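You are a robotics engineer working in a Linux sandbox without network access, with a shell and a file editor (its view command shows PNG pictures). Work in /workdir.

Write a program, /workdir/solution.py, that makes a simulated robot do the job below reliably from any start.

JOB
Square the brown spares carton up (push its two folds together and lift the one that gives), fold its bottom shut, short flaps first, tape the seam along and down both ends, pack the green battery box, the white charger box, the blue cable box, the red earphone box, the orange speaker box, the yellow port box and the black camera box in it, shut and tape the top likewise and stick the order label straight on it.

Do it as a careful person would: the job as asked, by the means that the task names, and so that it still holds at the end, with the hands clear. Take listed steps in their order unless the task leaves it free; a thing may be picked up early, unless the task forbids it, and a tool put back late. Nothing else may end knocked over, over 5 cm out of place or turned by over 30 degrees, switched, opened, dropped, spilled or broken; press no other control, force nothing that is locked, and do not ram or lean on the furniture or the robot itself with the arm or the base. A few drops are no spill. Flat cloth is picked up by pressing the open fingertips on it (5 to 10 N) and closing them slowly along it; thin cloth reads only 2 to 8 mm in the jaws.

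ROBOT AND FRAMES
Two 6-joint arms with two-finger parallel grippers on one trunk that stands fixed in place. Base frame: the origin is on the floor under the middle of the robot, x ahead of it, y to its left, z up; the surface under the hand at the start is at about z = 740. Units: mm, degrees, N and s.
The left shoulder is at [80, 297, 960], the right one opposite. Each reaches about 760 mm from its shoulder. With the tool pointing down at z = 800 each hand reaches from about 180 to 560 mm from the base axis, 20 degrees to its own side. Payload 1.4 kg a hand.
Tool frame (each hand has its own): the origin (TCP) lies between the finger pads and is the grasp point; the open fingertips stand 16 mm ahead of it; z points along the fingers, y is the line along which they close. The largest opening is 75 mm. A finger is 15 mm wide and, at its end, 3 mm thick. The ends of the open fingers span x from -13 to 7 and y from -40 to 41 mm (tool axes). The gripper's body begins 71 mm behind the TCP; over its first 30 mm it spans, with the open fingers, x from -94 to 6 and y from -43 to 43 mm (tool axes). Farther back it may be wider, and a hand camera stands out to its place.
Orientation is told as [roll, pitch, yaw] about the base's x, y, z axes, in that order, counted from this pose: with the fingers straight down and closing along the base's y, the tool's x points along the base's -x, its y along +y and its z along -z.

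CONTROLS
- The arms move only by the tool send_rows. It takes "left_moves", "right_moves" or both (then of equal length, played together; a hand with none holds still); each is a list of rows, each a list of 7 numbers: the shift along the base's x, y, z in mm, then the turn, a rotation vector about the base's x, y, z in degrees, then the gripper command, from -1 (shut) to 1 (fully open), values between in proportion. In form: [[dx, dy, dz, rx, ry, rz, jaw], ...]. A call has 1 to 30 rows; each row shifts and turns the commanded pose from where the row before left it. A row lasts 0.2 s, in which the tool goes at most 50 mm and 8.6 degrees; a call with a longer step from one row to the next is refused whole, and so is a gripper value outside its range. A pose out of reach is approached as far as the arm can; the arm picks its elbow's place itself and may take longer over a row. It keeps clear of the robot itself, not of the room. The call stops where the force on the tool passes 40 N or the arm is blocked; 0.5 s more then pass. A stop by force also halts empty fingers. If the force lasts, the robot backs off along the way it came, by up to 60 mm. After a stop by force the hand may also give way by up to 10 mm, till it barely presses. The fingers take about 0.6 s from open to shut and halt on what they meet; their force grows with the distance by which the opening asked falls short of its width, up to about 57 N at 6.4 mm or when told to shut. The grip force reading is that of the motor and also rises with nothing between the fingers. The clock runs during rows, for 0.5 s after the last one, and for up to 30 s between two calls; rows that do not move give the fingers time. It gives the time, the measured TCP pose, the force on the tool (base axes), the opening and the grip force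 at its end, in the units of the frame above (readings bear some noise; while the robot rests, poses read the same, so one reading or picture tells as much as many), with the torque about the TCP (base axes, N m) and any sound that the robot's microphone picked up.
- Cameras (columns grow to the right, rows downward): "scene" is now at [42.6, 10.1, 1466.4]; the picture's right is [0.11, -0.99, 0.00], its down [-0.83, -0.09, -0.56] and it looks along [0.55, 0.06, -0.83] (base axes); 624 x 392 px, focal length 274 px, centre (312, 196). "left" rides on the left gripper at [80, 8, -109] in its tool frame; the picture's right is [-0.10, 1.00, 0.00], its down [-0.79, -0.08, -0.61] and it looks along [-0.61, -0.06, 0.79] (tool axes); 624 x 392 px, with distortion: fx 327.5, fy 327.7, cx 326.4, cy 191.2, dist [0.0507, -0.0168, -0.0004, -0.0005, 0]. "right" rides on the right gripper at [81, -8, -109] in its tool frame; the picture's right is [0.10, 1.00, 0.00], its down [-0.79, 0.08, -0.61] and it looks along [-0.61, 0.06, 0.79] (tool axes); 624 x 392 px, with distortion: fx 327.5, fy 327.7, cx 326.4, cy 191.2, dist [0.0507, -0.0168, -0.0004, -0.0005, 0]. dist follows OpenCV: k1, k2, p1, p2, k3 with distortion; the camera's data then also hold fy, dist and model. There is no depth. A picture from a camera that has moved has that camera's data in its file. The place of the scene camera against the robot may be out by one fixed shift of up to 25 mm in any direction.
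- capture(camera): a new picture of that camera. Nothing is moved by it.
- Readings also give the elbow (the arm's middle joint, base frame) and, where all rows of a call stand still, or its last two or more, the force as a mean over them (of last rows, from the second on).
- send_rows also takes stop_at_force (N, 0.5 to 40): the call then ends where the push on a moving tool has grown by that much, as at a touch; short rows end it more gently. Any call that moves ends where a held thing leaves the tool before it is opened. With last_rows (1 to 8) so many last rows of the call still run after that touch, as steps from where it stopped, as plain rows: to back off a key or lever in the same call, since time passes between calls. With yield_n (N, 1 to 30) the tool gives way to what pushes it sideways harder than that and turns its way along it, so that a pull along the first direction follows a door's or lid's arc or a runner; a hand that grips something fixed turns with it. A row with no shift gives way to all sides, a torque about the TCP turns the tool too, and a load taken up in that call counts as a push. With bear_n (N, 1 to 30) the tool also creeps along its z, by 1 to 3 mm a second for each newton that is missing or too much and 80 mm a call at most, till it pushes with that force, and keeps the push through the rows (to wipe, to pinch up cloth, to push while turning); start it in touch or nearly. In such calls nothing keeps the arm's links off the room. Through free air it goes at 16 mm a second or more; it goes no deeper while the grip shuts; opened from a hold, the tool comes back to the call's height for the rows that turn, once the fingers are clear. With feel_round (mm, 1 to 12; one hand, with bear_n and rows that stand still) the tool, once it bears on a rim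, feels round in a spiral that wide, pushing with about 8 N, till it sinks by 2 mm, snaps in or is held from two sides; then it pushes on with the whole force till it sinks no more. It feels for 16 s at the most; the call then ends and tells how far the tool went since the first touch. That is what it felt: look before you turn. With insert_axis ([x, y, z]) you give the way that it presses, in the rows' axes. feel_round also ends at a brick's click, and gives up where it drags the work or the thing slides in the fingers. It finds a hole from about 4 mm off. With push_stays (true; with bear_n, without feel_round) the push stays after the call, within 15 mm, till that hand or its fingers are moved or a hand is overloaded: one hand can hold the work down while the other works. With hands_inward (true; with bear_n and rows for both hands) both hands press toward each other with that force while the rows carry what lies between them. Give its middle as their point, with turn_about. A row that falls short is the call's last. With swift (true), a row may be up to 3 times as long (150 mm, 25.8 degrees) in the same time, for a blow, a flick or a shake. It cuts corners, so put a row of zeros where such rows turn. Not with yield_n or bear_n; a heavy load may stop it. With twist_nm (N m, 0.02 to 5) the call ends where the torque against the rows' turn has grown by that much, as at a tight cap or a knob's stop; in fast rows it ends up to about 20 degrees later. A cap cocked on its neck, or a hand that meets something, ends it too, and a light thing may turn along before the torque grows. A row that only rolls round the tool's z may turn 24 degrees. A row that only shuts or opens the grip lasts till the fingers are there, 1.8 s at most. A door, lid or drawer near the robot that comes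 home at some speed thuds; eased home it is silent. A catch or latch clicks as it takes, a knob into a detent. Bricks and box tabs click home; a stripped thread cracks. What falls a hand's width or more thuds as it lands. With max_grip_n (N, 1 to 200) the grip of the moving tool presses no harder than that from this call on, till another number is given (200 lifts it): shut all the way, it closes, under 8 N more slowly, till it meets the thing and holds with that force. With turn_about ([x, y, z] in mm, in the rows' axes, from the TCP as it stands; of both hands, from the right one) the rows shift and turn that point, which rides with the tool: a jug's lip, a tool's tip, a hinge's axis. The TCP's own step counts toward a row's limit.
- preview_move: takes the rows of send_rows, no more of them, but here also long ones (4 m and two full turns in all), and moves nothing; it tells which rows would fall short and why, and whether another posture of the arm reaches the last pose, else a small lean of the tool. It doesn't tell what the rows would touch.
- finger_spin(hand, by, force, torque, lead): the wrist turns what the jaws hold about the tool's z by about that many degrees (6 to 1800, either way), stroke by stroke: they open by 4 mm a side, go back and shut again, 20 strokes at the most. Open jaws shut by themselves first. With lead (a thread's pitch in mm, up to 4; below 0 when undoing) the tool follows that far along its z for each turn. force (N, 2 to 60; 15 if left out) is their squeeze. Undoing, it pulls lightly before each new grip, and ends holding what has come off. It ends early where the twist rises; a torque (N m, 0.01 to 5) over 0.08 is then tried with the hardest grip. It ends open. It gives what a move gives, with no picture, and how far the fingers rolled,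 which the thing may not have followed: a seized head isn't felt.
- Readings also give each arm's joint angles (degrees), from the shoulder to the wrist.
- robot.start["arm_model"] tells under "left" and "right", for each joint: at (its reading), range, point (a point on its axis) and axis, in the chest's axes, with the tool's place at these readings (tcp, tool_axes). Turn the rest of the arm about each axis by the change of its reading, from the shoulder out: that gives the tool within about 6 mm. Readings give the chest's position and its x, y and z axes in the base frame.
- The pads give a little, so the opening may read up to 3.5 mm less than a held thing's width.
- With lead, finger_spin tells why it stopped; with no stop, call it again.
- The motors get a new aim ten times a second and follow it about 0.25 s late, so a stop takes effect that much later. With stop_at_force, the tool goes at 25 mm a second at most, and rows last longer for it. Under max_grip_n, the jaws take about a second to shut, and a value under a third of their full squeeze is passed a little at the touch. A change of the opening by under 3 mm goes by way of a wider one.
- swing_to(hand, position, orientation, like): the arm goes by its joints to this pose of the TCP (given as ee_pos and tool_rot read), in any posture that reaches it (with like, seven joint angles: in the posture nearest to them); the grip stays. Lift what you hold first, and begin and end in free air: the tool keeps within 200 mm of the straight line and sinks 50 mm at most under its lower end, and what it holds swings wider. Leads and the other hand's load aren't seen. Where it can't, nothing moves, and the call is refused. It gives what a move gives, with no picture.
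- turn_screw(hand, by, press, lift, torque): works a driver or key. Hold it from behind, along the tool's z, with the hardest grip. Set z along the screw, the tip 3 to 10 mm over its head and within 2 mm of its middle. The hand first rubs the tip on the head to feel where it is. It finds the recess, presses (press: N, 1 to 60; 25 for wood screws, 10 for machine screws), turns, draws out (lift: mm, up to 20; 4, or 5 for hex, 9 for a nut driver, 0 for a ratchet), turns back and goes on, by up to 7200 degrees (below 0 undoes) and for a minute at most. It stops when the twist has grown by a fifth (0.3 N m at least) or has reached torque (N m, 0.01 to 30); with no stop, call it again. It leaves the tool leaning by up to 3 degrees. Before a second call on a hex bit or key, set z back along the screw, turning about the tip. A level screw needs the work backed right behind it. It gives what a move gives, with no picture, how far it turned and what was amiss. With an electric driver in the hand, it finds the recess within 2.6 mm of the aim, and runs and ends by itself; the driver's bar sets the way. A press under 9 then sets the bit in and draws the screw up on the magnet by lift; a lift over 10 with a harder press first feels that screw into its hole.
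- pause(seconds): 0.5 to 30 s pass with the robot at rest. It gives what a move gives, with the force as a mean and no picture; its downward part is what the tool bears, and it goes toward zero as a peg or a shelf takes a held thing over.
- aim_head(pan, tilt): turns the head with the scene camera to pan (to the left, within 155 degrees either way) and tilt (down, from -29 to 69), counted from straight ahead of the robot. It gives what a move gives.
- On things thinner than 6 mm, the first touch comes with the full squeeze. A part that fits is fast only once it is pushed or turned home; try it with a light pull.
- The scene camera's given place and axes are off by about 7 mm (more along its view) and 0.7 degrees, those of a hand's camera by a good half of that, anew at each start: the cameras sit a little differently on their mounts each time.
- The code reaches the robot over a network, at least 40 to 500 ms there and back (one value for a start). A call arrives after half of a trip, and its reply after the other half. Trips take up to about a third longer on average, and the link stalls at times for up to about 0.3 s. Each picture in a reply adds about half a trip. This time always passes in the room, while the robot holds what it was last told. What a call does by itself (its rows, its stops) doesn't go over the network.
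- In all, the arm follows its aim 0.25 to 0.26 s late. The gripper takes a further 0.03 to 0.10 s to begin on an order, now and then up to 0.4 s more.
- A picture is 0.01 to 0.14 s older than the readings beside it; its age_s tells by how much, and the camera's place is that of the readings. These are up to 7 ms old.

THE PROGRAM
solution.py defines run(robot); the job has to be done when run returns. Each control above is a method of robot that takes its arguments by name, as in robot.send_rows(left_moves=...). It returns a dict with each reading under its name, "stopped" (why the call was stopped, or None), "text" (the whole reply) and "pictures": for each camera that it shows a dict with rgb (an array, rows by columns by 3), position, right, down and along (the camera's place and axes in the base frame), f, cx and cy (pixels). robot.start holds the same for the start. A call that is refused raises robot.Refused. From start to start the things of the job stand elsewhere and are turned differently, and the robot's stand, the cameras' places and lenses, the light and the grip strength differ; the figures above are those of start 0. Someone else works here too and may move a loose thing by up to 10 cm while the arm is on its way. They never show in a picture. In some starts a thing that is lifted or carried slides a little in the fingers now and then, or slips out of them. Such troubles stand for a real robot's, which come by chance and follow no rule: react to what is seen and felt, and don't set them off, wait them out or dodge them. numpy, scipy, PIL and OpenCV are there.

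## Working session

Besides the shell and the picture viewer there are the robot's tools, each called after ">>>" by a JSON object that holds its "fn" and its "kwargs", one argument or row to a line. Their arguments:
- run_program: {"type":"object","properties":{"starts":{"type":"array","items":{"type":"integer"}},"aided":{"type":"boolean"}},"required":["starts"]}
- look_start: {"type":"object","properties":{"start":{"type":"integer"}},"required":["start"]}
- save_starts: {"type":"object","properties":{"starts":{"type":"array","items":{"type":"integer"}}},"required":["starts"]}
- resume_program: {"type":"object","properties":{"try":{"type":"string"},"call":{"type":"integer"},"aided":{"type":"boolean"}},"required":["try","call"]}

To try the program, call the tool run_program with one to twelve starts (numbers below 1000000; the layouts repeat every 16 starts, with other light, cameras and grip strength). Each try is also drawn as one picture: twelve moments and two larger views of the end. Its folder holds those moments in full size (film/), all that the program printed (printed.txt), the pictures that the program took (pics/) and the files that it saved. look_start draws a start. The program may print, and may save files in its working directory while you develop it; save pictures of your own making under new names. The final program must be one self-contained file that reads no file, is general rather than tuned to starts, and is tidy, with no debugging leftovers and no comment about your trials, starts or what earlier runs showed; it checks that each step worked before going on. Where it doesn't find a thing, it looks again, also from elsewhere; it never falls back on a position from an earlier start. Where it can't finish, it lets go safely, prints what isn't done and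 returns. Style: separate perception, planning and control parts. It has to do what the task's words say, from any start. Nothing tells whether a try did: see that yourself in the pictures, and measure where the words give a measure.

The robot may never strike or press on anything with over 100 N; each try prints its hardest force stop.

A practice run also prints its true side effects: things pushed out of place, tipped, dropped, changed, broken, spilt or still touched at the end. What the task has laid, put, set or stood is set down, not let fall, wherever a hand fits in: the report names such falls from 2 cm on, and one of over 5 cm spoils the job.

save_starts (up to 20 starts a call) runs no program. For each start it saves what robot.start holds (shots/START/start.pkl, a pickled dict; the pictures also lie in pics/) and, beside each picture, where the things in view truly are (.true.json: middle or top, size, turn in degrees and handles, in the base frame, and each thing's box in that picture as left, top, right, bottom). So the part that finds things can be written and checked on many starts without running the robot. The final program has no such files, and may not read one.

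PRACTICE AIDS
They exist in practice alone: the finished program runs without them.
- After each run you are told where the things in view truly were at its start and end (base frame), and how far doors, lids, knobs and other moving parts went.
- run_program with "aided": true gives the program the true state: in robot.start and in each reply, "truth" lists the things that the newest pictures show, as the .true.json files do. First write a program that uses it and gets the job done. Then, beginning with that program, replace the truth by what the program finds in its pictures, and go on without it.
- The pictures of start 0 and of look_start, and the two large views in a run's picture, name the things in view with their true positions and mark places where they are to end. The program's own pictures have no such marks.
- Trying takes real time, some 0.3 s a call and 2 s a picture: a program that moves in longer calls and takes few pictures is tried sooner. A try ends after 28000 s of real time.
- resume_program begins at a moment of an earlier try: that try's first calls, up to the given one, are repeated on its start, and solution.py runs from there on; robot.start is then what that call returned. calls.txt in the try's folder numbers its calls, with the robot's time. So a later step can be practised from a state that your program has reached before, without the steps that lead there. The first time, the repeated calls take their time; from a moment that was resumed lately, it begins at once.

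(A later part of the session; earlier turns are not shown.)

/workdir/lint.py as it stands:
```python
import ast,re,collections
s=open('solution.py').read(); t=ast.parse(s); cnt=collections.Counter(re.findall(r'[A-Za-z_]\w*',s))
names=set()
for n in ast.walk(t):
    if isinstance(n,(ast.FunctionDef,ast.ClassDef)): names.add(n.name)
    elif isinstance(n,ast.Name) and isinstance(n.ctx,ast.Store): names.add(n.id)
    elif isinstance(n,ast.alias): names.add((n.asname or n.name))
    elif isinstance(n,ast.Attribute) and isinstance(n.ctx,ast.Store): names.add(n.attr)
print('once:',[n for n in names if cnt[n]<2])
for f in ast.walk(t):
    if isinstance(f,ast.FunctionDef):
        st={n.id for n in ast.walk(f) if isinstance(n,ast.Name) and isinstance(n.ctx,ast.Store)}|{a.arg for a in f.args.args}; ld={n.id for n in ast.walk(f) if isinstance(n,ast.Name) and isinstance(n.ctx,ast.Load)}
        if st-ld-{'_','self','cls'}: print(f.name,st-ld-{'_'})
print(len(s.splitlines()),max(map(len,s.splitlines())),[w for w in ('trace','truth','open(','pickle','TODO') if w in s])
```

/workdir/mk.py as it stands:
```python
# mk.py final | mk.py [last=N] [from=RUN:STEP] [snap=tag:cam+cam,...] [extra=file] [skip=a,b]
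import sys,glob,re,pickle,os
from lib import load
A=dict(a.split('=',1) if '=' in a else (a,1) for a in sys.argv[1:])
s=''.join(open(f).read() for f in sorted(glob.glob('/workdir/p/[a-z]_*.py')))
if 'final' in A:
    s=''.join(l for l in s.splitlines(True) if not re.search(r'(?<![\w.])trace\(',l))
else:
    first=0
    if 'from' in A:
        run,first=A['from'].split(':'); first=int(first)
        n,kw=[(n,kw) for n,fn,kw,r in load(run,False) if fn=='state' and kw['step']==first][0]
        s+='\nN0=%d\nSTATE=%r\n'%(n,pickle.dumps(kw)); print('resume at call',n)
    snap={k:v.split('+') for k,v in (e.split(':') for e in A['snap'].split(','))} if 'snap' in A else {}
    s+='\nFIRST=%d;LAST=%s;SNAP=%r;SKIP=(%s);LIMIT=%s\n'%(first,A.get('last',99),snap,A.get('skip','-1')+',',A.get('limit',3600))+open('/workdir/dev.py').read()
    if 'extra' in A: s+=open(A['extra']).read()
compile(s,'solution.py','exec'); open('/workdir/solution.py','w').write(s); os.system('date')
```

```bash
cd /workdir; python3 mk.py last=4 limit=420 snap=carried:scene
```

```text
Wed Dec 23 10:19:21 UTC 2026
```

>>> {"fn": "run_program", "kwargs": {
  "starts": [2,306,11,6],
  "aided": true
}}

```text
start 2: the program ran to its end; ended at 192 s after 86 calls; force stops 0; side effects: none; picture: runs/099_start2/film.png
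truly, at the start (base frame, mm): brown spares carton middle [448.0, 99.0, 742.0], turned -99.0 degrees; green battery box middle [677.0, -11.0, 749.0], turned 13.0 degrees; brown spares carton inside top [404.0, 106.0, 828.0], turned -99.0 degrees; white charger box middle [407.0, 331.0, 757.0], turned -91.0 degrees; blue cable box middle [658.0, 340.0, 752.0], turned 179.0 degrees; red earphone box middle [370.0, 406.0, 754.0], turned 90.0 degrees; orange speaker box middle [528.0, 292.0, 753.0], turned 143.0 degrees; yellow port box middle [375.0, -242.0, 750.0], turned -109.0 degrees; black camera box middle [571.0, 376.0, 751.0], turned -139.0 degrees; order label middle [737.0, -326.0, 815.0], turned -131.0 degrees; brown spares carton back bottom flap middle [329.0, -55.0, 752.0], turned to 0.0 degrees (shut 90.0, open 0.0); brown spares carton back wall middle [422.0, -69.0, 752.0], turned to 178.0 degrees (shut 90.0, open 0.0); brown spares carton front bottom flap middle [355.0, 113.0, 742.0], turned to 0.0 degrees (shut 90.0, open 0.0); brown spares carton left bottom flap middle [364.0, 148.0, 749.0], turned to 0.0 degrees (shut 90.0, open 0.0); brown spares carton left wall middle [453.0, 134.0, 749.0], turned to 2.0 degrees (shut 90.0, open 0.0); brown spares carton back top flap middle [515.0, -83.0, 752.0], turned to 0.0 degrees (shut 90.0, open 0.0)
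truly, at the end (base frame, mm): brown spares carton middle [348.0, 18.0, 876.0], turned -90.0 degrees; green battery box middle [677.0, -11.0, 749.0], turned 13.0 degrees; brown spares carton inside top [435.0, 17.0, 921.0], turned -90.0 degrees; white charger box middle [407.0, 331.0, 757.0], turned -91.0 degrees; blue cable box middle [658.0, 340.0, 752.0], turned 179.0 degrees; red earphone box middle [370.0, 406.0, 754.0], turned 90.0 degrees; orange speaker box middle [528.0, 292.0, 753.0], turned 143.0 degrees; yellow port box middle [364.0, -440.0, 750.0], turned -115.0 degrees; black camera box middle [571.0, 376.0, 751.0], turned -139.0 degrees; order label middle [737.0, -326.0, 815.0], turned -131.0 degrees; brown spares carton left bottom flap middle [436.0, 143.0, 966.0], turned to -0.0 degrees (shut 90.0, open 0.0); brown spares carton right bottom flap middle [434.0, -101.0, 966.0], turned to 0.0 degrees (shut 90.0, open 0.0); brown spares carton front bottom flap middle [348.0, 18.0, 970.0], turned to 0.2 degrees (shut 90.0, open 0.0); brown spares carton left wall middle [436.0, 143.0, 876.0], turned to 92.4 degrees (shut 90.0, open 0.0); brown spares carton right wall middle [434.0, -101.0, 876.0], turned to 92.4 degrees (shut 90.0, open 0.0); brown spares carton left top flap middle [436.0, 143.0, 787.0], turned to 0.0 degrees (shut 90.0, open 0.0)
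truly, parts that move: brown spares carton back bottom flap turns from 90 (shut) to 0 (open) degrees: 0 at the start, 0 to 0 on the way, 0 at the end; brown spares carton back wall turns from 90 (shut) to 0 (open) degrees: 178 at the start, 45 to 178 on the way, 87.6 at the end; brown spares carton front bottom flap turns from 90 (shut) to 0 (open) degrees: 0 at the start, 0 to 0.2 on the way, 0.2 at the end; brown spares carton left bottom flap turns from 90 (shut) to 0 (open) degrees: 0 at the start, 0 to 0 on the way, -0 at the end; brown spares carton left wall turns from 90 (shut) to 0 (open) degrees: 2 at the start, 2 to 135 on the way, 92.4 at the end; brown spares carton back top flap turns from 90 (shut) to 0 (open) degrees: 0 at the start, 0 to 0 on the way, 0 at the end; brown spares carton left top flap turns from 90 (shut) to 0 (open) degrees: 0 at the start, 0 to 0 on the way, 0 at the end; brown spares carton front top flap turns from 90 (shut) to 0 (open) degrees: 0 at the start, 0 to 0 on the way, 0 at the end
#86 191s end real 148 cpu 6

start 306: the program ran to its end; ended at 211 s after 99 calls; force stops 0; side effects: none; picture: runs/099_start306/film.png
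truly, at the start (base frame, mm): brown spares carton middle [448.0, 99.0, 742.0], turned -99.0 degrees; green battery box middle [677.0, -11.0, 749.0], turned 13.0 degrees; brown spares carton inside top [404.0, 106.0, 828.0], turned -99.0 degrees; white charger box middle [407.0, 331.0, 757.0], turned -91.0 degrees; blue cable box middle [658.0, 340.0, 752.0], turned 179.0 degrees; red earphone box middle [370.0, 406.0, 754.0], turned 90.0 degrees; orange speaker box middle [528.0, 292.0, 753.0], turned 143.0 degrees; yellow port box middle [375.0, -242.0, 750.0], turned -109.0 degrees; black camera box middle [571.0, 376.0, 751.0], turned -139.0 degrees; order label middle [737.0, -326.0, 815.0], turned -131.0 degrees; brown spares carton back bottom flap middle [329.0, -55.0, 752.0], turned to 0.0 degrees (shut 90.0, open 0.0); brown spares carton back wall middle [422.0, -69.0, 752.0], turned to 178.0 degrees (shut 90.0, open 0.0); brown spares carton front bottom flap middle [355.0, 113.0, 742.0], turned to 0.0 degrees (shut 90.0, open 0.0); brown spares carton left bottom flap middle [364.0, 148.0, 749.0], turned to 0.0 degrees (shut 90.0, open 0.0); brown spares carton back top flap middle [515.0, -83.0, 752.0], turned to 0.0 degrees (shut 90.0, open 0.0); brown spares carton left wall middle [453.0, 134.0, 749.0], turned to 2.0 degrees (shut 90.0, open 0.0)
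truly, at the end (base frame, mm): brown spares carton middle [351.0, 27.0, 876.0], turned -91.0 degrees; green battery box middle [677.0, -11.0, 749.0], turned 13.0 degrees; brown spares carton inside top [438.0, 26.0, 921.0], turned -91.0 degrees; white charger box middle [407.0, 331.0, 757.0], turned -91.0 degrees; blue cable box middle [658.0, 340.0, 752.0], turned 179.0 degrees; red earphone box middle [370.0, 406.0, 754.0], turned 90.0 degrees; orange speaker box middle [528.0, 292.0, 753.0], turned 143.0 degrees; yellow port box middle [371.0, -442.0, 750.0], turned -115.0 degrees; black camera box middle [571.0, 376.0, 751.0], turned -139.0 degrees; order label middle [737.0, -326.0, 815.0], turned -131.0 degrees; brown spares carton left bottom flap middle [439.0, 142.0, 966.0], turned to 0.5 degrees (shut 90.0, open 0.0); brown spares carton right bottom flap middle [436.0, -102.0, 966.0], turned to 0.3 degrees (shut 90.0, open 0.0); brown spares carton front bottom flap middle [351.0, 27.0, 970.0], turned to 0.3 degrees (shut 90.0, open 0.0); brown spares carton left wall middle [439.0, 142.0, 876.0], turned to 86.2 degrees (shut 90.0, open 0.0); brown spares carton right wall middle [436.0, -102.0, 876.0], turned to 86.2 degrees (shut 90.0, open 0.0); brown spares carton left top flap middle [439.0, 142.0, 787.0], turned to -0.0 degrees (shut 90.0, open 0.0)
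truly, parts that move: brown spares carton back bottom flap turns from 90 (shut) to 0 (open) degrees: 0 at the start, 0 to 0 on the way, 0 at the end; brown spares carton back wall turns from 90 (shut) to 0 (open) degrees: 178 at the start, 45 to 178 on the way, 86.4 at the end; brown spares carton front bottom flap turns from 90 (shut) to 0 (open) degrees: 0 at the start, 0 to 0.4 on the way, 0.3 at the end; brown spares carton left bottom flap turns from 90 (shut) to 0 (open) degrees: 0 at the start, 0 to 0.5 on the way, 0.5 at the end; brown spares carton back top flap turns from 90 (shut) to 0 (open) degrees: 0 at the start, 0 to 0 on the way, 0 at the end; brown spares carton left wall turns from 90 (shut) to 0 (open) degrees: 2 at the start, 2 to 135 on the way, 86.2 at the end; brown spares carton left top flap turns from 90 (shut) to 0 (open) degrees: 0 at the start, 0 to 0 on the way, -0 at the end; brown spares carton front top flap turns from 90 (shut) to 0 (open) degrees: 0 at the start, 0 to 0.1 on the way, 0.1 at the end
#99 210s end real 162 cpu 6

start 11: the program ran to its end; ended at 271 s after 123 calls; force stops 0; side effects: none; picture: runs/099_start11/film.png
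truly, at the start (base frame, mm): brown spares carton middle [443.0, 59.0, 742.0], turned -92.0 degrees; green battery box middle [350.0, 286.0, 749.0], turned 46.0 degrees; brown spares carton inside top [399.0, 61.0, 828.0], turned -92.0 degrees; white charger box middle [427.0, 401.0, 757.0], turned -130.0 degrees; blue cable box middle [513.0, 240.0, 752.0], turned 85.0 degrees; red earphone box middle [248.0, 265.0, 754.0], turned -9.0 degrees; orange speaker box middle [539.0, 401.0, 753.0], turned 68.0 degrees; yellow port box middle [291.0, -266.0, 750.0], turned -83.0 degrees; black camera box middle [322.0, 396.0, 751.0], turned -93.0 degrees; order label middle [659.0, -309.0, 815.0], turned -127.0 degrees; brown spares carton back bottom flap middle [343.0, -107.0, 752.0], turned to 0.0 degrees (shut 90.0, open 0.0); brown spares carton front bottom flap middle [349.0, 62.0, 742.0], turned to 0.0 degrees (shut 90.0, open 0.0); brown spares carton left bottom flap middle [355.0, 97.0, 749.0], turned to 0.0 degrees (shut 90.0, open 0.0); brown spares carton back wall middle [437.0, -111.0, 752.0], turned to 178.0 degrees (shut 90.0, open 0.0); brown spares carton left wall middle [444.0, 94.0, 749.0], turned to 2.0 degrees (shut 90.0, open 0.0); brown spares carton back top flap middle [531.0, -114.0, 752.0], turned to 0.0 degrees (shut 90.0, open 0.0)
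truly, at the end (base frame, mm): brown spares carton middle [338.0, -14.0, 876.0], turned -91.0 degrees; green battery box middle [349.0, 296.0, 749.0], turned 46.0 degrees; brown spares carton inside top [425.0, -15.0, 921.0], turned -91.0 degrees; white charger box middle [427.0, 401.0, 757.0], turned -130.0 degrees; blue cable box middle [492.0, 327.0, 752.0], turned 93.0 degrees; red earphone box middle [248.0, 265.0, 754.0], turned -9.0 degrees; orange speaker box middle [539.0, 401.0, 753.0], turned 68.0 degrees; yellow port box middle [448.0, -442.0, 750.0], turned -111.0 degrees; black camera box middle [322.0, 396.0, 751.0], turned -93.0 degrees; order label middle [659.0, -309.0, 815.0], turned -127.0 degrees; brown spares carton right bottom flap middle [423.0, -133.0, 966.0], turned to -0.0 degrees (shut 90.0, open 0.0); brown spares carton left bottom flap middle [427.0, 110.0, 966.0], turned to -0.0 degrees (shut 90.0, open 0.0); brown spares carton right wall middle [423.0, -133.0, 876.0], turned to 92.3 degrees (shut 90.0, open 0.0); brown spares carton front bottom flap middle [339.0, -14.0, 970.0], turned to 0.9 degrees (shut 90.0, open 0.0); brown spares carton left wall middle [427.0, 110.0, 876.0], turned to 92.3 degrees (shut 90.0, open 0.0); red tape gun middle [399.0, -308.0, 769.0], turned 5.0 degrees
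truly, parts that move: brown spares carton back bottom flap turns from 90 (shut) to 0 (open) degrees: 0 at the start, 0 to 0 on the way, 0 at the end; brown spares carton front bottom flap turns from 90 (shut) to 0 (open) degrees: 0 at the start, 0 to 1 on the way, 0.9 at the end; brown spares carton left bottom flap turns from 90 (shut) to 0 (open) degrees: 0 at the start, 0 to 0 on the way, -0 at the end; brown spares carton back wall turns from 90 (shut) to 0 (open) degrees: 178 at the start, 45 to 178 on the way, 88.1 at the end; brown spares carton left wall turns from 90 (shut) to 0 (open) degrees: 2 at the start, 2 to 135 on the way, 92.3 at the end; brown spares carton back top flap turns from 90 (shut) to 0 (open) degrees: 0 at the start, 0 to 0 on the way, 0 at the end; brown spares carton left top flap turns from 90 (shut) to 0 (open) degrees: 0 at the start, 0 to 0 on the way, 0 at the end; brown spares carton front top flap turns from 90 (shut) to 0 (open) degrees: 0 at the start, 0 to 0.1 on the way, 0.1 at the end
#123 270s end real 206 cpu 8

start 6: the program ran to its end; ended at 169 s after 79 calls; force stops 0; side effects: none; picture: runs/099_start6/film.png
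truly, at the start (base frame, mm): brown spares carton middle [395.0, 74.0, 742.0], turned -92.0 degrees; green battery box middle [420.0, 323.0, 749.0], turned 61.0 degrees; brown spares carton inside top [351.0, 76.0, 828.0], turned -92.0 degrees; white charger box middle [292.0, 290.0, 757.0], turned -71.0 degrees; blue cable box middle [575.0, 249.0, 752.0], turned 171.0 degrees; red earphone box middle [258.0, 402.0, 754.0], turned -28.0 degrees; orange speaker box middle [539.0, 353.0, 753.0], turned -30.0 degrees; yellow port box middle [265.0, -277.0, 750.0], turned -89.0 degrees; black camera box middle [398.0, 413.0, 751.0], turned 1.0 degrees; order label middle [645.0, -331.0, 815.0], turned -124.0 degrees; brown spares carton back bottom flap middle [295.0, -92.0, 752.0], turned to 0.0 degrees (shut 90.0, open 0.0); brown spares carton front bottom flap middle [301.0, 78.0, 742.0], turned to 0.0 degrees (shut 90.0, open 0.0); brown spares carton back wall middle [388.0, -96.0, 752.0], turned to 178.0 degrees (shut 90.0, open 0.0); brown spares carton left bottom flap middle [307.0, 113.0, 749.0], turned to 0.0 degrees (shut 90.0, open 0.0); brown spares carton left wall middle [397.0, 109.0, 749.0], turned to 2.0 degrees (shut 90.0, open 0.0); brown spares carton back top flap middle [482.0, -99.0, 752.0], turned to 0.0 degrees (shut 90.0, open 0.0)
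truly, at the end (base frame, mm): brown spares carton middle [399.0, 23.0, 876.0], turned -111.0 degrees; green battery box middle [420.0, 323.0, 749.0], turned 61.0 degrees; brown spares carton inside top [480.0, -8.0, 921.0], turned -111.0 degrees; white charger box middle [292.0, 290.0, 757.0], turned -71.0 degrees; blue cable box middle [575.0, 249.0, 752.0], turned 171.0 degrees; red earphone box middle [258.0, 402.0, 754.0], turned -28.0 degrees; orange speaker box middle [539.0, 353.0, 753.0], turned -30.0 degrees; yellow port box middle [265.0, -277.0, 750.0], turned -89.0 degrees; black camera box middle [398.0, 413.0, 751.0], turned 1.0 degrees; order label middle [645.0, -331.0, 815.0], turned -124.0 degrees; brown spares carton right bottom flap middle [439.0, -117.0, 966.0], turned to 0.5 degrees (shut 90.0, open 0.0); brown spares carton front bottom flap middle [399.0, 22.0, 970.0], turned to 0.6 degrees (shut 90.0, open 0.0); brown spares carton right wall middle [439.0, -118.0, 876.0], turned to 93.2 degrees (shut 90.0, open 0.0); brown spares carton left bottom flap middle [524.0, 110.0, 966.0], turned to 1.2 degrees (shut 90.0, open 0.0); red tape gun middle [399.0, -308.0, 769.0], turned 5.0 degrees; brown spares carton left wall middle [524.0, 111.0, 876.0], turned to 93.2 degrees (shut 90.0, open 0.0)
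truly, parts that move: brown spares carton back bottom flap turns from 90 (shut) to 0 (open) degrees: 0 at the start, 0 to 0 on the way, -0 at the end; brown spares carton front bottom flap turns from 90 (shut) to 0 (open) degrees: 0 at the start, 0 to 0.7 on the way, 0.6 at the end; brown spares carton back wall turns from 90 (shut) to 0 (open) degrees: 178 at the start, 45 to 178 on the way, 63.8 at the end; brown spares carton left bottom flap turns from 90 (shut) to 0 (open) degrees: 0 at the start, 0 to 1.2 on the way, 1.2 at the end; brown spares carton left wall turns from 90 (shut) to 0 (open) degrees: 2 at the start, 2 to 135 on the way, 93.2 at the end; brown spares carton back top flap turns from 90 (shut) to 0 (open) degrees: 0 at the start, 0 to 0 on the way, 0 at the end; brown spares carton left top flap turns from 90 (shut) to 0 (open) degrees: 0 at the start, 0 to 0 on the way, 0 at the end; brown spares carton front top flap turns from 90 (shut) to 0 (open) degrees: 0 at the start, 0 to 0 on the way, 0 at the end
#79 169s end real 137 cpu 6
```

```bash
cd /workdir; cp final_v5.py solution.py; for d in runs/099_*; do echo $d; grep -A40 "== 4" $d/trace.txt | grep -v "check\|pinched" | cut -c1-150; done
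```

```text
runs/099_start11
#106 242s == 4 stand the carton bottom up (real 183 cpu 7)
#106 242s choose left pinching (((-28 0 0) 240 -0.04) 37 -60 15) 10
#106 242s choose right pinching (((-28 0 0) 240 -0.04) 37 -65 10) 13
#110 256s carried L(miss[2,-2,3] F[-0.4 -6.1  1.1] w0.0) R(miss[0,2,1] F[-0.4  6.6  0.2] w0.1)
#111 256s    snap [437,13,899] h-90 Z[39,-1,-42] a91 
#112 258s carried L(miss[1,-2,1] F[ 0.2 -6.3  0.9] w0.0) R(miss[-4,2,0] F[-0.   6.4  0.8] w0.1)
#113 258s    snap [421,1,903] h-91 Z[11,-1,-56] a92 
#114 258s swing -10
#115 258s choose left pinching (((-28 0 0) 240 -0.04) 37 -60 8) 19
#115 258s choose right pinching (((-28 0 0) 240 -0.04) 37 -65 3) 23
#116 262s carried L(miss[-1,-3,8] F[ 0.8 -6.7 -0. ] w0.0) R(miss[-3,2,7] F[ 0.5  7.2 -0.6] w0.1)
#117 262s    snap [425,-11,876] h-90 Z[0,0,-57] a92 
#118 264s carried L(miss[-1,-4,3] F[ 0.4  0.4 -0.8] w0.0) R(miss[0,3,7] F[-0.   0.5 -2.3] w0.1)
#119 264s    snap [425,-11,876] h-90 Z[0,0,-57] a92 
#123 270s carton 3 0.86 0.68 [423,-13,876] h-90 Z[0,0,-1] a92 f[1,1,0,1] TRUE e[-1,-2,-1] r[0,0,0] a92 
#123 270s end real 206 cpu 8
runs/099_start2
#69 164s == 4 stand the carton bottom up (real 127 cpu 5)
#69 164s choose left pinching (((-28 0 0) 240 -0.04) 37 -70 5) 10
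#69 164s choose right pinching (((-28 0 0) 240 -0.04) 37 -65 5) 9
#73 177s carried L(miss[-1,-2,3] F[ 0.1 -6.9 -0.2] w0.0) R(miss[1,2,2] F[0.2 6.5 0.5] w0.0)
#74 177s    snap [434,18,902] h-92 Z[38,-2,-43] a92 
#75 180s carried L(miss[-2,-3,2] F[ 0.4 -6.   1.6] w0.0) R(miss[-2,1,0] F[0.2 6.6 0.9] w0.0)
#76 180s    snap [405,17,906] h-92 Z[-22,0,-53] a92 
#77 180s swing 30
#78 180s choose left pinching (((-28 0 0) 240 -0.04) 37 -70 -38) 46
#78 180s choose right pinching (((-28 0 0) 240 -0.04) 37 -65 -33) 55
#79 184s carried L(miss[-1,-1,4] F[ 1.4 -7.7 -0.8] w0.0) R(miss[-1,3,6] F[ 0.8  7.5 -1. ] w0.0)
#80 184s    snap [434,19,876] h-90 Z[0,0,-57] a92 
#81 186s carried L(miss[0,0,1] F[ 0.1 -0.2 -0.1] w0.0) R(miss[3,-1,0] F[ 0.   0.5 -0.5] w0.0)
#82 186s    snap [434,19,876] h-90 Z[0,0,-57] a92 
#86 191s carton 3 0.77 0.77 [434,18,876] h-90 Z[0,0,-1] a92 f[2,0,0,3] TRUE e[0,-1,-1] r[0,0,0] a92 
#86 191s end real 148 cpu 6
runs/099_start306
#72 165s == 4 stand the carton bottom up (real 127 cpu 5)
#72 165s choose left pinching (((-28 0 0) 240 -0.04) 37 -70 5) 10
#72 165s choose right pinching (((-28 0 0) 240 -0.04) 37 -65 5) 10
#76 177s carried L(miss[-2,0,0] F[ 0.6 -7.9 -1. ] w0.1) R(miss[2,2,2] F[-0.1  6.4  0.5] w0.1)
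#77 177s    snap [440,20,901] h-93 Z[39,-2,-42] a93 
#78 180s carried L(miss[-1,-1,1] F[-0.  -6.4  1.4] w0.1) R(miss[-1,2,0] F[-0.2  6.1  1.2] w0.1)
#79 180s    snap [409,20,906] h-93 Z[-23,1,-52] a93 
#80 180s swing 30
#81 180s choose left pinching (((-28 0 0) 240 -0.04) 37 -70 -34) 46
#81 180s choose right pinching (((-28 0 0) 240 -0.04) 37 -65 -29) 55
#82 183s carried L(miss[2,0,4] F[ 1.1 -8.3 -1.8] w0.1) R(miss[-1,5,6] F[ 0.2  6.6 -0.5] w0.1)
#83 183s    snap [438,21,877] h-92 Z[0,0,-57] a96 
#84 186s carried L(miss[0,1,-1] F[-0.2 -0.1 -0.1] w0.1) R(miss[1,1,-1] F[-0.5 -0.8  0.9] w0.1)
#85 186s    snap [438,20,876] h-92 Z[0,0,-57] a96 
#89 190s carton 3 0.78 0.78 [437,21,876] h-92 Z[0,0,-1] a96 f[1,1,0,3] TRUE e[-1,0,-1] r[0,0,0] a96 
#89 190s choose left gripping_flap (122 -20) 10
#89 190s choose right gripping_flap (-122 -30) 21
#93 201s flap L(miss[1,2,-2] F[-0.4 -0.3  0.8] w2.6) R(miss[-3,0,-3] F[ 0.2 -0.1  0. ] w2.7)
#99 210s carton 3 0.80 0.73 [439,19,876] h-90 Z[0,0,-1] a86 f[2,1,1,2] TRUE e[0,0,-1] r[0,0,0] a86 
#99 210s end real 162 cpu 6
runs/099_start6
#62 145s == 4 stand the carton bottom up (real 116 cpu 5)
#62 145s choose left pinching (((-28 0 0) 240 -0.04) 37 -50 10) 10
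#62 145s choose right pinching (((-28 0 0) 240 -0.04) 37 -55 10) 11
#66 157s carried L(miss[3,-9,7] F[-0.8 -4.1  1.2] w0.0) R(miss[-7,8,4] F[ 0.3  5.3 -0.3] w0.0)
#67 157s    snap [404,14,901] h-98 Z[44,-3,-36] a115 
#68 159s carried L(miss[2,-10,6] F[-0.3 -4.1  1. ] w0.0) R(miss[-6,8,6] F[0.4 4.8 0.6] w0.0)
#69 159s    snap [410,14,911] h-100 Z[29,-3,-49] a116 
#70 159s swing -30
#71 159s choose left pinching (((-28 0 0) 240 -0.04) 37 -50 10) 14
#71 159s choose right pinching (((-28 0 0) 240 -0.04) 37 -55 10) 12
#72 161s carried L(miss[3,-7,9] F[-0.9 -6.3 -1.6] w0.0) R(miss[-7,16,26] F[ 0.4  5.8 -4.1] w0.0)
#73 161s    snap [431,20,892] h-101 Z[24,-5,-51] a116 
#74 164s carried L(miss[0,0,-3] F[-0.2  0.5  1. ] w0.0) R(miss[-1,-1,6] F[-0.5  1.2 -2. ] w0.0)
#75 164s    snap [481,-11,876] h-109 Z[0,0,-57] a94 
#79 169s carton 3 0.81 0.66 [478,-4,876] h-110 Z[0,0,-1] a93 f[1,3,1,5] TRUE e[-2,-2,-1] r[0,0,0] a93 
#79 169s end real 137 cpu 6
```

```bash
cd /workdir; OMP_NUM_THREADS=1 timeout 150 python3 fake.py 0:16 'failed|CRASH|Stopped|dragging' 2>&1 | cut -c1-250 | tail -30; python3 mk.py final; python3 lint.py; awk '{ if (length($0)>m) m=length($0) } END {print m, NR}' solution.py
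```

```text
0(0) 4:Stopped at step 5, as 'Pic' object has no attribute 'colour'.
1(1) 4:Stopped at step 5, as 'Pic' object has no attribute 'colour'.
2(2) 4:Stopped at step 5, as 'Pic' object has no attribute 'colour'.
3(3) 4:Stopped at step 5, as 'Pic' object has no attribute 'colour'.
4(4) 4:Stopped at step 5, as 'Pic' object has no attribute 'colour'.
5(5) 4:Stopped at step 5, as 'Pic' object has no attribute 'colour'.
6(6) 4:Stopped at step 5, as 'Pic' object has no attribute 'colour'.
7(7) 4:Stopped at step 5, as 'Pic' object has no attribute 'colour'.
8(8) 4:Stopped at step 5, as 'Pic' object has no attribute 'colour'.
9(9) 4:Stopped at step 5, as 'Pic' object has no attribute 'colour'.
10(10) 4:Stopped at step 5, as 'Pic' object has no attribute 'colour'.
11(11) 4:Stopped at step 5, as 'Pic' object has no attribute 'colour'.
12(12) 4:Stopped at step 5, as 'Pic' object has no attribute 'colour'.
13(13) 4:Stopped at step 5, as 'Pic' object has no attribute 'colour'.
14(14) 4:Stopped at step 5, as 'Pic' object has no attribute 'colour'.
15(15) 4:Stopped at step 5, as 'Pic' object has no attribute 'colour'.
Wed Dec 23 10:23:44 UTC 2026
once: ['__call__', '__matmul__']
rim_points {'camera'}
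3196 148 ['trace']
148 3196
```

```bash
cd /workdir; grep -n "class Dry" -A3 fake.py; sed -i '/^class Dry/a\    def see_swing(s,*a): return (30,0,-20,15)[s.seed%4]' fake.py; OMP_NUM_THREADS=1 timeout 150 python3 fake.py 0:16 'failed|CRASH|Stopped|dragging' 2>&1 | cut -c1-250 | tail -30; cp solution.py final_v6.py; rm -rf p_v9; cp -r p p_v9; grep -n "trace" solution.py
```

```text
47:class Dry(Job):
48-    def look(s,name): s.rig.robot.pics+=1; return Pic()
49-    def calibrate(s):
50-        L=s.L; T=L['T']; W=s.world; c=T['carton']; s.rest()
126:        trace = np.trace(other.R @ self.R.T)
127:        return np.linalg.norm(other.p - self.p), math.degrees(math.acos(min(1.0, max(-1.0, (trace - 1) / 2))))
```

>>> {"fn": "run_program", "kwargs": {
  "starts": [320,321,322,323,324,325,326,327,328,329,330,331]
}}

```text
start 320: the program ran to its end; ended at 1172 s after 495 calls; force stops 0; side effects: none; picture: runs/100_start320/film.png
truly, at the start (base frame, mm): brown spares carton middle [473.0, 75.0, 742.0], turned -93.0 degrees; green battery box middle [448.0, 280.0, 749.0], turned 18.0 degrees; brown spares carton inside top [428.0, 78.0, 828.0], turned -93.0 degrees; white charger box middle [670.0, 267.0, 757.0], turned -80.0 degrees; blue cable box middle [664.0, 361.0, 752.0], turned 154.0 degrees; red earphone box middle [353.0, 334.0, 754.0], turned -74.0 degrees; orange speaker box middle [561.0, 253.0, 753.0], turned -110.0 degrees; yellow port box middle [396.0, -295.0, 750.0], turned -60.0 degrees; black camera box middle [667.0, 99.0, 751.0], turned -27.0 degrees; brown spares carton back bottom flap middle [370.0, -89.0, 752.0], turned to 0.0 degrees (shut 90.0, open 0.0); brown spares carton back wall middle [464.0, -94.0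, 752.0], turned to 178.0 degrees (shut 90.0, open 0.0); brown spares carton front bottom flap middle [379.0, 80.0, 742.0], turned to 0.0 degrees (shut 90.0, open 0.0); brown spares carton left bottom flap middle [385.0, 115.0, 749.0], turned to 0.0 degrees (shut 90.0, open 0.0); brown spares carton back top flap middle [558.0, -99.0, 752.0], turned to 0.0 degrees (shut 90.0, open 0.0); brown spares carton left wall middle [475.0, 111.0, 749.0], turned to 2.0 degrees (shut 90.0, open 0.0); brown spares carton front top flap middle [566.0, 71.0, 742.0], turned to 0.0 degrees (shut 90.0, open 0.0)
truly, at the end (base frame, mm): brown spares carton middle [475.0, 61.0, 792.0], turned -31.0 degrees; order label middle [431.0, -57.0, 845.0], turned -120.0 degrees; brown spares carton back top flap middle [412.0, -53.0, 843.0], turned to 90.2 degrees (shut 90.0, open 0.0); brown spares carton left top flap middle [366.0, 26.0, 839.0], turned to 90.0 degrees (shut 90.0, open 0.0); brown spares carton back wall middle [391.0, -90.0, 792.0], turned to 91.5 degrees (shut 90.0, open 0.0); brown spares carton left wall middle [328.0, 47.0, 792.0], turned to 88.5 degrees (shut 90.0, open 0.0); brown spares carton front top flap middle [453.0, 24.0, 843.0], turned to 90.2 degrees (shut 90.0, open 0.0); brown spares carton right top flap middle [500.0, -55.0, 839.0], turned to 90.0 degrees (shut 90.0, open 0.0); red tape gun middle [498.0, -355.0, 769.0], turned 5.0 degrees
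truly, parts that move: brown spares carton back bottom flap turns from 90 (shut) to 0 (open) degrees: 0 at the start, 0 to 90.3 on the way, 90 at the end; brown spares carton back wall turns from 90 (shut) to 0 (open) degrees: 178 at the start, 45 to 178 on the way, 91.5 at the end; brown spares carton front bottom flap turns from 90 (shut) to 0 (open) degrees: 0 at the start, -0.6 to 90.3 on the way, 90 at the end; brown spares carton left bottom flap turns from 90 (shut) to 0 (open) degrees: 0 at the start, 0 to 147.2 on the way, 89.7 at the end; brown spares carton back top flap turns from 90 (shut) to 0 (open) degrees: 0 at the start, -1.4 to 90.3 on the way, 90.2 at the end; brown spares carton left wall turns from 90 (shut) to 0 (open) degrees: 2 at the start, 2 to 135 on the way, 88.5 at the end; brown spares carton front top flap turns from 90 (shut) to 0 (open) degrees: 0 at the start, -0.2 to 90.3 on the way, 90.2 at the end; brown spares carton left top flap turns from 90 (shut) to 0 (open) degrees: 0 at the start, -1.5 to 145.6 on the way, 90 at the end
The order is packed, taped and labelled.

start 321: the program ran to its end; ended at 1242 s after 606 calls; force stops 0; side effects: none; picture: runs/100_start321/film.png
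truly, at the start (base frame, mm): brown spares carton middle [481.0, -13.0, 742.0], turned -78.0 degrees; green battery box middle [421.0, 178.0, 749.0], turned -148.0 degrees; brown spares carton inside top [437.0, -22.0, 828.0], turned -78.0 degrees; white charger box middle [668.0, 93.0, 757.0], turned -106.0 degrees; blue cable box middle [521.0, 216.0, 752.0], turned -36.0 degrees; red earphone box middle [330.0, 151.0, 754.0], turned 172.0 degrees; orange speaker box middle [680.0, 304.0, 753.0], turned 73.0 degrees; yellow port box middle [378.0, -378.0, 750.0], turned -55.0 degrees; black camera box middle [624.0, 223.0, 751.0], turned -133.0 degrees; order label middle [728.0, -431.0, 815.0], turned -120.0 degrees; brown spares carton back bottom flap middle [425.0, -199.0, 752.0], turned to 0.0 degrees (shut 90.0, open 0.0); brown spares carton back wall middle [517.0, -179.0, 752.0], turned to 178.0 degrees (shut 90.0, open 0.0); brown spares carton front bottom flap middle [389.0, -33.0, 742.0], turned to 0.0 degrees (shut 90.0, open 0.0); brown spares carton left bottom flap middle [385.0, 3.0, 749.0], turned to 0.0 degrees (shut 90.0, open 0.0); brown spares carton left wall middle [473.0, 22.0, 749.0], turned to 2.0 degrees (shut 90.0, open 0.0); brown spares carton back top flap middle [608.0, -159.0, 752.0], turned to 0.0 degrees (shut 90.0, open 0.0)
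truly, at the end (base frame, mm): brown spares carton middle [476.0, 55.0, 792.0], turned -29.0 degrees; green battery box middle [512.0, -32.0, 756.0], turned -120.0 degrees; black camera box middle [453.0, 6.0, 782.0], turned -119.0 degrees; order label middle [728.0, -431.0, 815.0], turned -120.0 degrees; brown spares carton back top flap middle [412.0, -68.0, 869.0], turned to 53.0 degrees (shut 90.0, open 0.0); brown spares carton back wall middle [395.0, -98.0, 792.0], turned to 91.4 degrees (shut 90.0, open 0.0); brown spares carton left top flap middle [367.0, 18.0, 840.0], turned to 88.7 degrees (shut 90.0, open 0.0); brown spares carton front top flap middle [459.0, 25.0, 869.0], turned to 53.4 degrees (shut 90.0, open 0.0); brown spares carton left wall middle [329.0, 38.0, 792.0], turned to 88.6 degrees (shut 90.0, open 0.0); brown spares carton right top flap middle [504.0, -61.0, 840.0], turned to 88.5 degrees (shut 90.0, open 0.0)
truly, parts that move: brown spares carton back bottom flap turns from 90 (shut) to 0 (open) degrees: 0 at the start, 0 to 90.3 on the way, 90 at the end; brown spares carton back wall turns from 90 (shut) to 0 (open) degrees: 178 at the start, 45 to 178 on the way, 91.4 at the end; brown spares carton front bottom flap turns from 90 (shut) to 0 (open) degrees: 0 at the start, -0.5 to 90.3 on the way, 90 at the end; brown spares carton left bottom flap turns from 90 (shut) to 0 (open) degrees: 0 at the start, 0 to 149.3 on the way, 89.7 at the end; brown spares carton left wall turns from 90 (shut) to 0 (open) degrees: 2 at the start, 2 to 135 on the way, 88.6 at the end; brown spares carton back top flap turns from 90 (shut) to 0 (open) degrees: 0 at the start, -0.8 to 90.3 on the way, 53 at the end; brown spares carton left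 top flap turns from 90 (shut) to 0 (open) degrees: 0 at the start, -0.9 to 145.9 on the way, 88.7 at the end; brown spares carton front top flap turns from 90 (shut) to 0 (open) degrees: 0 at the start, -0.2 to 90.3 on the way, 53.4 at the end
Drawing back, as stopped in row 19 (right hand): the held thing left the tool; the commanded pose is now the measured one.
Drawing back, as the right hand has missed its grasp.
Drawing back, as the right hand has missed its grasp.
Drawing back, as the right hand cannot reach [ 641. -522.  856.].
Drawing back, as the right hand cannot reach [ 641. -522.  856.].
Drawing back, as the right hand cannot reach [ 641. -522.  856.].
Stopped at step 21, as the right hand cannot reach [ 641. -522.  856.].
Drawing back, as the right hand cannot reach [ 640. -521.  856.].
Drawing back, as the right hand cannot reach [ 641. -521.  856.].
Drawing back, as the right hand cannot reach [ 640. -521.  856.].
Drawing back, as the right hand cannot reach [ 641. -521.  856.].
Drawing back, as the right hand cannot reach [ 641. -521.  856.].
Drawing back, as the right hand cannot reach [ 641. -521.  856.].
Stopped at step 23, as the right hand cannot reach [ 641. -521.  856.].
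Not done: shut and tape the top; stick the label on; put the tape gun back.

start 322: the program ran to its end; ended at 1145 s after 613 calls; force stops 0; side effects: none; picture: runs/100_start322/film.png
truly, at the start (base frame, mm): brown spares carton middle [448.0, 99.0, 742.0], turned -99.0 degrees; green battery box middle [677.0, -11.0, 749.0], turned 13.0 degrees; brown spares carton inside top [404.0, 106.0, 828.0], turned -99.0 degrees; white charger box middle [407.0, 331.0, 757.0], turned -91.0 degrees; blue cable box middle [658.0, 340.0, 752.0], turned 179.0 degrees; red earphone box middle [370.0, 406.0, 754.0], turned 90.0 degrees; orange speaker box middle [528.0, 292.0, 753.0], turned 143.0 degrees; yellow port box middle [375.0, -242.0, 750.0], turned -109.0 degrees; black camera box middle [571.0, 376.0, 751.0], turned -139.0 degrees; order label middle [737.0, -326.0, 815.0], turned -131.0 degrees; brown spares carton back bottom flap middle [329.0, -55.0, 752.0], turned to 0.0 degrees (shut 90.0, open 0.0); brown spares carton back wall middle [422.0, -69.0, 752.0], turned to 178.0 degrees (shut 90.0, open 0.0); brown spares carton front bottom flap middle [355.0, 113.0, 742.0], turned to 0.0 degrees (shut 90.0, open 0.0); brown spares carton left bottom flap middle [364.0, 148.0, 749.0], turned to 0.0 degrees (shut 90.0, open 0.0); brown spares carton left wall middle [453.0, 134.0, 749.0], turned to 2.0 degrees (shut 90.0, open 0.0); brown spares carton back top flap middle [515.0, -83.0, 752.0], turned to 0.0 degrees (shut 90.0, open 0.0)
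truly, at the end (base frame, mm): brown spares carton middle [501.0, 110.0, 792.0], turned -33.0 degrees; green battery box middle [532.0, 18.0, 756.0], turned 56.0 degrees; blue cable box middle [494.0, -33.0, 759.0], turned 57.0 degrees; red earphone box middle [470.0, 71.0, 757.0], turned 59.0 degrees; orange speaker box middle [430.0, 17.0, 792.0], turned 63.0 degrees; black camera box middle [472.0, 64.0, 782.0], turned -123.0 degrees; order label middle [737.0, -326.0, 815.0], turned -131.0 degrees; brown spares carton left top flap middle [363.0, 96.0, 881.0], turned to 14.3 degrees (shut 90.0, open 0.0); brown spares carton front top flap middle [501.0, 109.0, 886.0], turned to 1.4 degrees (shut 90.0, open 0.0); brown spares carton back top flap middle [411.0, -38.0, 886.0], turned to 1.5 degrees (shut 90.0, open 0.0); brown spares carton left wall middle [354.0, 102.0, 792.0], turned to 88.4 degrees (shut 90.0, open 0.0); red tape gun middle [499.0, -304.0, 769.0], turned 5.0 degrees; brown spares carton back wall middle [411.0, -39.0, 792.0], turned to 91.6 degrees (shut 90.0, open 0.0); brown spares carton left bottom flap middle [390.0, 79.0, 745.0], turned to 89.7 degrees (shut 90.0, open 0.0)
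truly, parts that move: brown spares carton back bottom flap turns from 90 (shut) to 0 (open) degrees: 0 at the start, -1.5 to 90.3 on the way, 90 at the end; brown spares carton back wall turns from 90 (shut) to 0 (open) degrees: 178 at the start, 45 to 178 on the way, 91.6 at the end; brown spares carton front bottom flap turns from 90 (shut) to 0 (open) degrees: 0 at the start, -1.5 to 90.3 on the way, 90 at the end; brown spares carton left bottom flap turns from 90 (shut) to 0 (open) degrees: 0 at the start, 0 to 146 on the way, 89.7 at the end; brown spares carton left wall turns from 90 (shut) to 0 (open) degrees: 2 at the start, 2 to 135 on the way, 88.4 at the end; brown spares carton back top flap turns from 90 (shut) to 0 (open) degrees: 0 at the start, -1.9 to 2.7 on the way, 1.5 at the end; brown spares carton left top flap turns from 90 (shut) to 0 (open) degrees: 0 at the start, -1.5 to 30.9 on the way, 14.3 at the end; brown spares carton front top flap turns from 90 (shut) to 0 (open) degrees: 0 at the start, 0 to 2.3 on the way, 1.4 at the end
Drawing back, as stopped in row 7 (right hand): the held thing left the tool; the commanded pose is now the measured one.
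Drawing back, as the carton has moved.
Drawing back, as the fingers have slipped on the long flaps.
Drawing back, as the fingers have slipped on the long flaps.
Drawing back, as the fingers have slipped on the long flaps.
Drawing back, as the fingers have slipped on the long flaps.
Drawing back, as the fingers have slipped on the long flaps.
Drawing back, as the fingers have slipped on the long flaps.
Stopped at step 21, as the fingers have slipped on the long flaps.
Drawing back, as stopped in row 3 (right hand): the held thing left the tool; the commanded pose is now the measured one.
Not done: shut and tape the top; stick the label on.

start 323: the program ran to its end; ended at 1216 s after 577 calls; force stops 0; side effects: none; picture: runs/100_start323/film.png
truly, at the start (base frame, mm): brown spares carton middle [438.0, -83.0, 742.0], turned -75.0 degrees; green battery box middle [665.0, 106.0, 749.0], turned -22.0 degrees; brown spares carton inside top [395.0, -95.0, 828.0], turned -75.0 degrees; white charger box middle [424.0, 133.0, 757.0], turned -151.0 degrees; blue cable box middle [422.0, 255.0, 752.0], turned 6.0 degrees; red earphone box middle [501.0, 237.0, 754.0], turned 18.0 degrees; orange speaker box middle [559.0, 123.0, 753.0], turned 28.0 degrees; yellow port box middle [307.0, -421.0, 750.0], turned -62.0 degrees; black camera box middle [314.0, 229.0, 751.0], turned 8.0 degrees; order label middle [682.0, -482.0, 815.0], turned -143.0 degrees; brown spares carton front bottom flap middle [347.0, -107.0, 742.0], turned to 0.0 degrees (shut 90.0, open 0.0); brown spares carton left bottom flap middle [342.0, -72.0, 749.0], turned to 0.0 degrees (shut 90.0, open 0.0); brown spares carton back bottom flap middle [391.0,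 -272.0, 752.0], turned to 0.0 degrees (shut 90.0, open 0.0); brown spares carton left wall middle [429.0, -49.0, 749.0], turned to 2.0 degrees (shut 90.0, open 0.0); brown spares carton left top flap middle [516.0, -26.0, 749.0], turned to 0.0 degrees (shut 90.0, open 0.0); brown spares carton back wall middle [482.0, -247.0, 752.0], turned to 178.0 degrees (shut 90.0, open 0.0)
truly, at the end (base frame, mm): brown spares carton middle [450.0, 58.0, 792.0], turned -28.0 degrees; order label middle [409.0, -62.0, 845.0], turned -116.0 degrees; brown spares carton back top flap middle [393.0, -59.0, 843.0], turned to 90.2 degrees (shut 90.0, open 0.0); brown spares carton back wall middle [373.0, -97.0, 792.0], turned to 91.4 degrees (shut 90.0, open 0.0); brown spares carton left top flap middle [342.0, 18.0, 839.0], turned to 90.0 degrees (shut 90.0, open 0.0); brown spares carton left wall middle [303.0, 37.0, 792.0], turned to 88.6 degrees (shut 90.0, open 0.0); brown spares carton front top flap middle [430.0, 20.0, 843.0], turned to 90.2 degrees (shut 90.0, open 0.0); brown spares carton right top flap middle [481.0, -57.0, 839.0], turned to 90.0 degrees (shut 90.0, open 0.0); red tape gun middle [449.0, -460.0, 769.0], turned 5.0 degrees; brown spares carton back bottom flap middle [393.0, -59.0, 742.0], turned to 90.0 degrees (shut 90.0, open 0.0); brown spares carton right wall middle [519.0, -76.0, 792.0], turned to 88.6 degrees (shut 90.0, open 0.0)
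truly, parts that move: brown spares carton front bottom flap turns from 90 (shut) to 0 (open) degrees: 0 at the start, -0.8 to 90.3 on the way, 90 at the end; brown spares carton left bottom flap turns from 90 (shut) to 0 (open) degrees: 0 at the start, 0 to 147.6 on the way, 89.7 at the end; brown spares carton back bottom flap turns from 90 (shut) to 0 (open) degrees: 0 at the start, 0 to 90.3 on the way, 90 at the end; brown spares carton left wall turns from 90 (shut) to 0 (open) degrees: 2 at the start, 2 to 135 on the way, 88.6 at the end; brown spares carton left top flap turns from 90 (shut) to 0 (open) degrees: 0 at the start, 0 to 145.8 on the way, 90 at the end; brown spares carton back wall turns from 90 (shut) to 0 (open) degrees: 178 at the start, 45 to 178 on the way, 91.4 at the end; brown spares carton front top flap turns from 90 (shut) to 0 (open) degrees: 0 at the start, 0 to 90.3 on the way, 90.2 at the end; brown spares carton back top flap turns from 90 (shut) to 0 (open) degrees: 0 at the start, -1.2 to 90.3 on the way, 90.2 at the end
Drawing back, as stopped in row 1 (right hand): the held thing left the tool; the commanded pose is now the measured one.
Drawing back, as the right hand has missed its grasp.
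The order is packed, taped and labelled.

start 324: the program ran to its end; ended at 1065 s after 518 calls; force stops 0; side effects: none; picture: runs/100_start324/film.png
truly, at the start (base frame, mm): brown spares carton middle [420.0, -19.0, 742.0], turned -111.0 degrees; green battery box middle [414.0, 179.0, 749.0], turned -13.0 degrees; brown spares carton inside top [378.0, -3.0, 828.0], turned -111.0 degrees; white charger box middle [275.0, 161.0, 757.0], turned 94.0 degrees; blue cable box middle [539.0, 227.0, 752.0], turned 122.0 degrees; red earphone box middle [274.0, 308.0, 754.0], turned -176.0 degrees; orange speaker box middle [556.0, 314.0, 753.0], turned 78.0 degrees; yellow port box middle [325.0, -331.0, 750.0], turned -60.0 degrees; black camera box middle [428.0, 282.0, 751.0], turned 16.0 degrees; order label middle [635.0, -394.0, 815.0], turned -132.0 degrees; brown spares carton back bottom flap middle [272.0, -145.0, 752.0], turned to 0.0 degrees (shut 90.0, open 0.0); brown spares carton back wall middle [360.0, -178.0, 752.0], turned to 178.0 degrees (shut 90.0, open 0.0); brown spares carton front bottom flap middle [332.0, 14.0, 742.0], turned to 0.0 degrees (shut 90.0, open 0.0); brown spares carton back top flap middle [448.0, -211.0, 752.0], turned to 0.0 degrees (shut 90.0, open 0.0); brown spares carton left bottom flap middle [348.0, 46.0, 749.0], turned to 0.0 degrees (shut 90.0, open 0.0); brown spares carton left wall middle [432.0, 14.0, 749.0], turned to 2.0 degrees (shut 90.0, open 0.0)
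truly, at the end (base frame, mm): brown spares carton middle [451.0, 58.0, 792.0], turned -36.0 degrees; order label middle [397.0, -67.0, 845.0], turned -126.0 degrees; brown spares carton back top flap middle [378.0, -50.0, 843.0], turned to 90.2 degrees (shut 90.0, open 0.0); brown spares carton left top flap middle [338.0, 33.0, 839.0], turned to 90.0 degrees (shut 90.0, open 0.0); brown spares carton back wall middle [352.0, -85.0, 792.0], turned to 91.2 degrees (shut 90.0, open 0.0); red tape gun middle [398.0, -406.0, 769.0], turned 5.0 degrees; brown spares carton left wall middle [303.0, 58.0, 792.0], turned to 88.8 degrees (shut 90.0, open 0.0); brown spares carton right top flap middle [465.0, -60.0, 839.0], turned to 90.0 degrees (shut 90.0, open 0.0); brown spares carton front top flap middle [426.0, 23.0, 843.0], turned to 90.2 degrees (shut 90.0, open 0.0); brown spares carton right wall middle [501.0, -85.0, 792.0], turned to 88.8 degrees (shut 90.0, open 0.0)
truly, parts that move: brown spares carton back bottom flap turns from 90 (shut) to 0 (open) degrees: 0 at the start, -1.5 to 90.3 on the way, 90 at the end; brown spares carton back wall turns from 90 (shut) to 0 (open) degrees: 178 at the start, 45 to 178 on the way, 91.2 at the end; brown spares carton front bottom flap turns from 90 (shut) to 0 (open) degrees: 0 at the start, -1.5 to 90.3 on the way, 90 at the end; brown spares carton back top flap turns from 90 (shut) to 0 (open) degrees: 0 at the start, -1.5 to 90.3 on the way, 90.2 at the end; brown spares carton left bottom flap turns from 90 (shut) to 0 (open) degrees: 0 at the start, -0.1 to 143.9 on the way, 89.7 at the end; brown spares carton left wall turns from 90 (shut) to 0 (open) degrees: 2 at the start, 2 to 135 on the way, 88.8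 at the end; brown spares carton left top flap turns from 90 (shut) to 0 (open) degrees: 0 at the start, -2.6 to 145.9 on the way, 90 at the end; brown spares carton front top flap turns from 90 (shut) to 0 (open) degrees: 0 at the start, 0 to 90.3 on the way, 90.2 at the end
The order is packed, taped and labelled.

start 325: the program ran to its end; ended at 1264 s after 500 calls; force stops 0; side effects: none; picture: runs/100_start325/film.png
truly, at the start (base frame, mm): brown spares carton middle [387.0, 41.0, 742.0], turned -94.0 degrees; green battery box middle [399.0, 232.0, 749.0], turned -110.0 degrees; brown spares carton inside top [343.0, 44.0, 828.0], turned -94.0 degrees; white charger box middle [295.0, 263.0, 757.0], turned -118.0 degrees; blue cable box middle [578.0, 71.0, 752.0], turned -40.0 degrees; red earphone box middle [258.0, 353.0, 754.0], turned -9.0 degrees; orange speaker box middle [505.0, 296.0, 753.0], turned 159.0 degrees; yellow port box middle [297.0, -343.0, 750.0], turned -65.0 degrees; black camera box middle [492.0, 211.0, 751.0], turned 162.0 degrees; order label middle [642.0, -343.0, 815.0], turned -136.0 degrees; brown spares carton left bottom flap middle [300.0, 83.0, 749.0], turned to 0.0 degrees (shut 90.0, open 0.0); brown spares carton left wall middle [390.0, 76.0, 749.0], turned to 2.0 degrees (shut 90.0, open 0.0); brown spares carton front bottom flap middle [294.0, 48.0, 742.0], turned to 0.0 degrees (shut 90.0, open 0.0); brown spares carton back bottom flap middle [281.0, -122.0, 752.0], turned to 0.0 degrees (shut 90.0, open 0.0); brown spares carton left top flap middle [480.0, 69.0, 749.0], turned to 0.0 degrees (shut 90.0, open 0.0); brown spares carton back wall middle [374.0, -129.0, 752.0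], turned to 178.0 degrees (shut 90.0, open 0.0)
truly, at the end (base frame, mm): brown spares carton middle [475.0, 59.0, 792.0], turned -27.0 degrees; order label middle [431.0, -74.0, 845.0], turned -118.0 degrees; red tape gun middle [403.0, -361.0, 769.0], turned 5.0 degrees; brown spares carton back top flap middle [420.0, -59.0, 843.0], turned to 90.2 degrees (shut 90.0, open 0.0); brown spares carton back wall middle [400.0, -98.0, 792.0], turned to 91.5 degrees (shut 90.0, open 0.0); brown spares carton left top flap middle [368.0, 17.0, 839.0], turned to 90.0 degrees (shut 90.0, open 0.0); brown spares carton left wall middle [329.0, 35.0, 792.0], turned to 88.5 degrees (shut 90.0, open 0.0); brown spares carton front top flap middle [455.0, 20.0, 843.0], turned to 90.2 degrees (shut 90.0, open 0.0); brown spares carton right top flap middle [507.0, -56.0, 839.0], turned to 90.2 degrees (shut 90.0, open 0.0)
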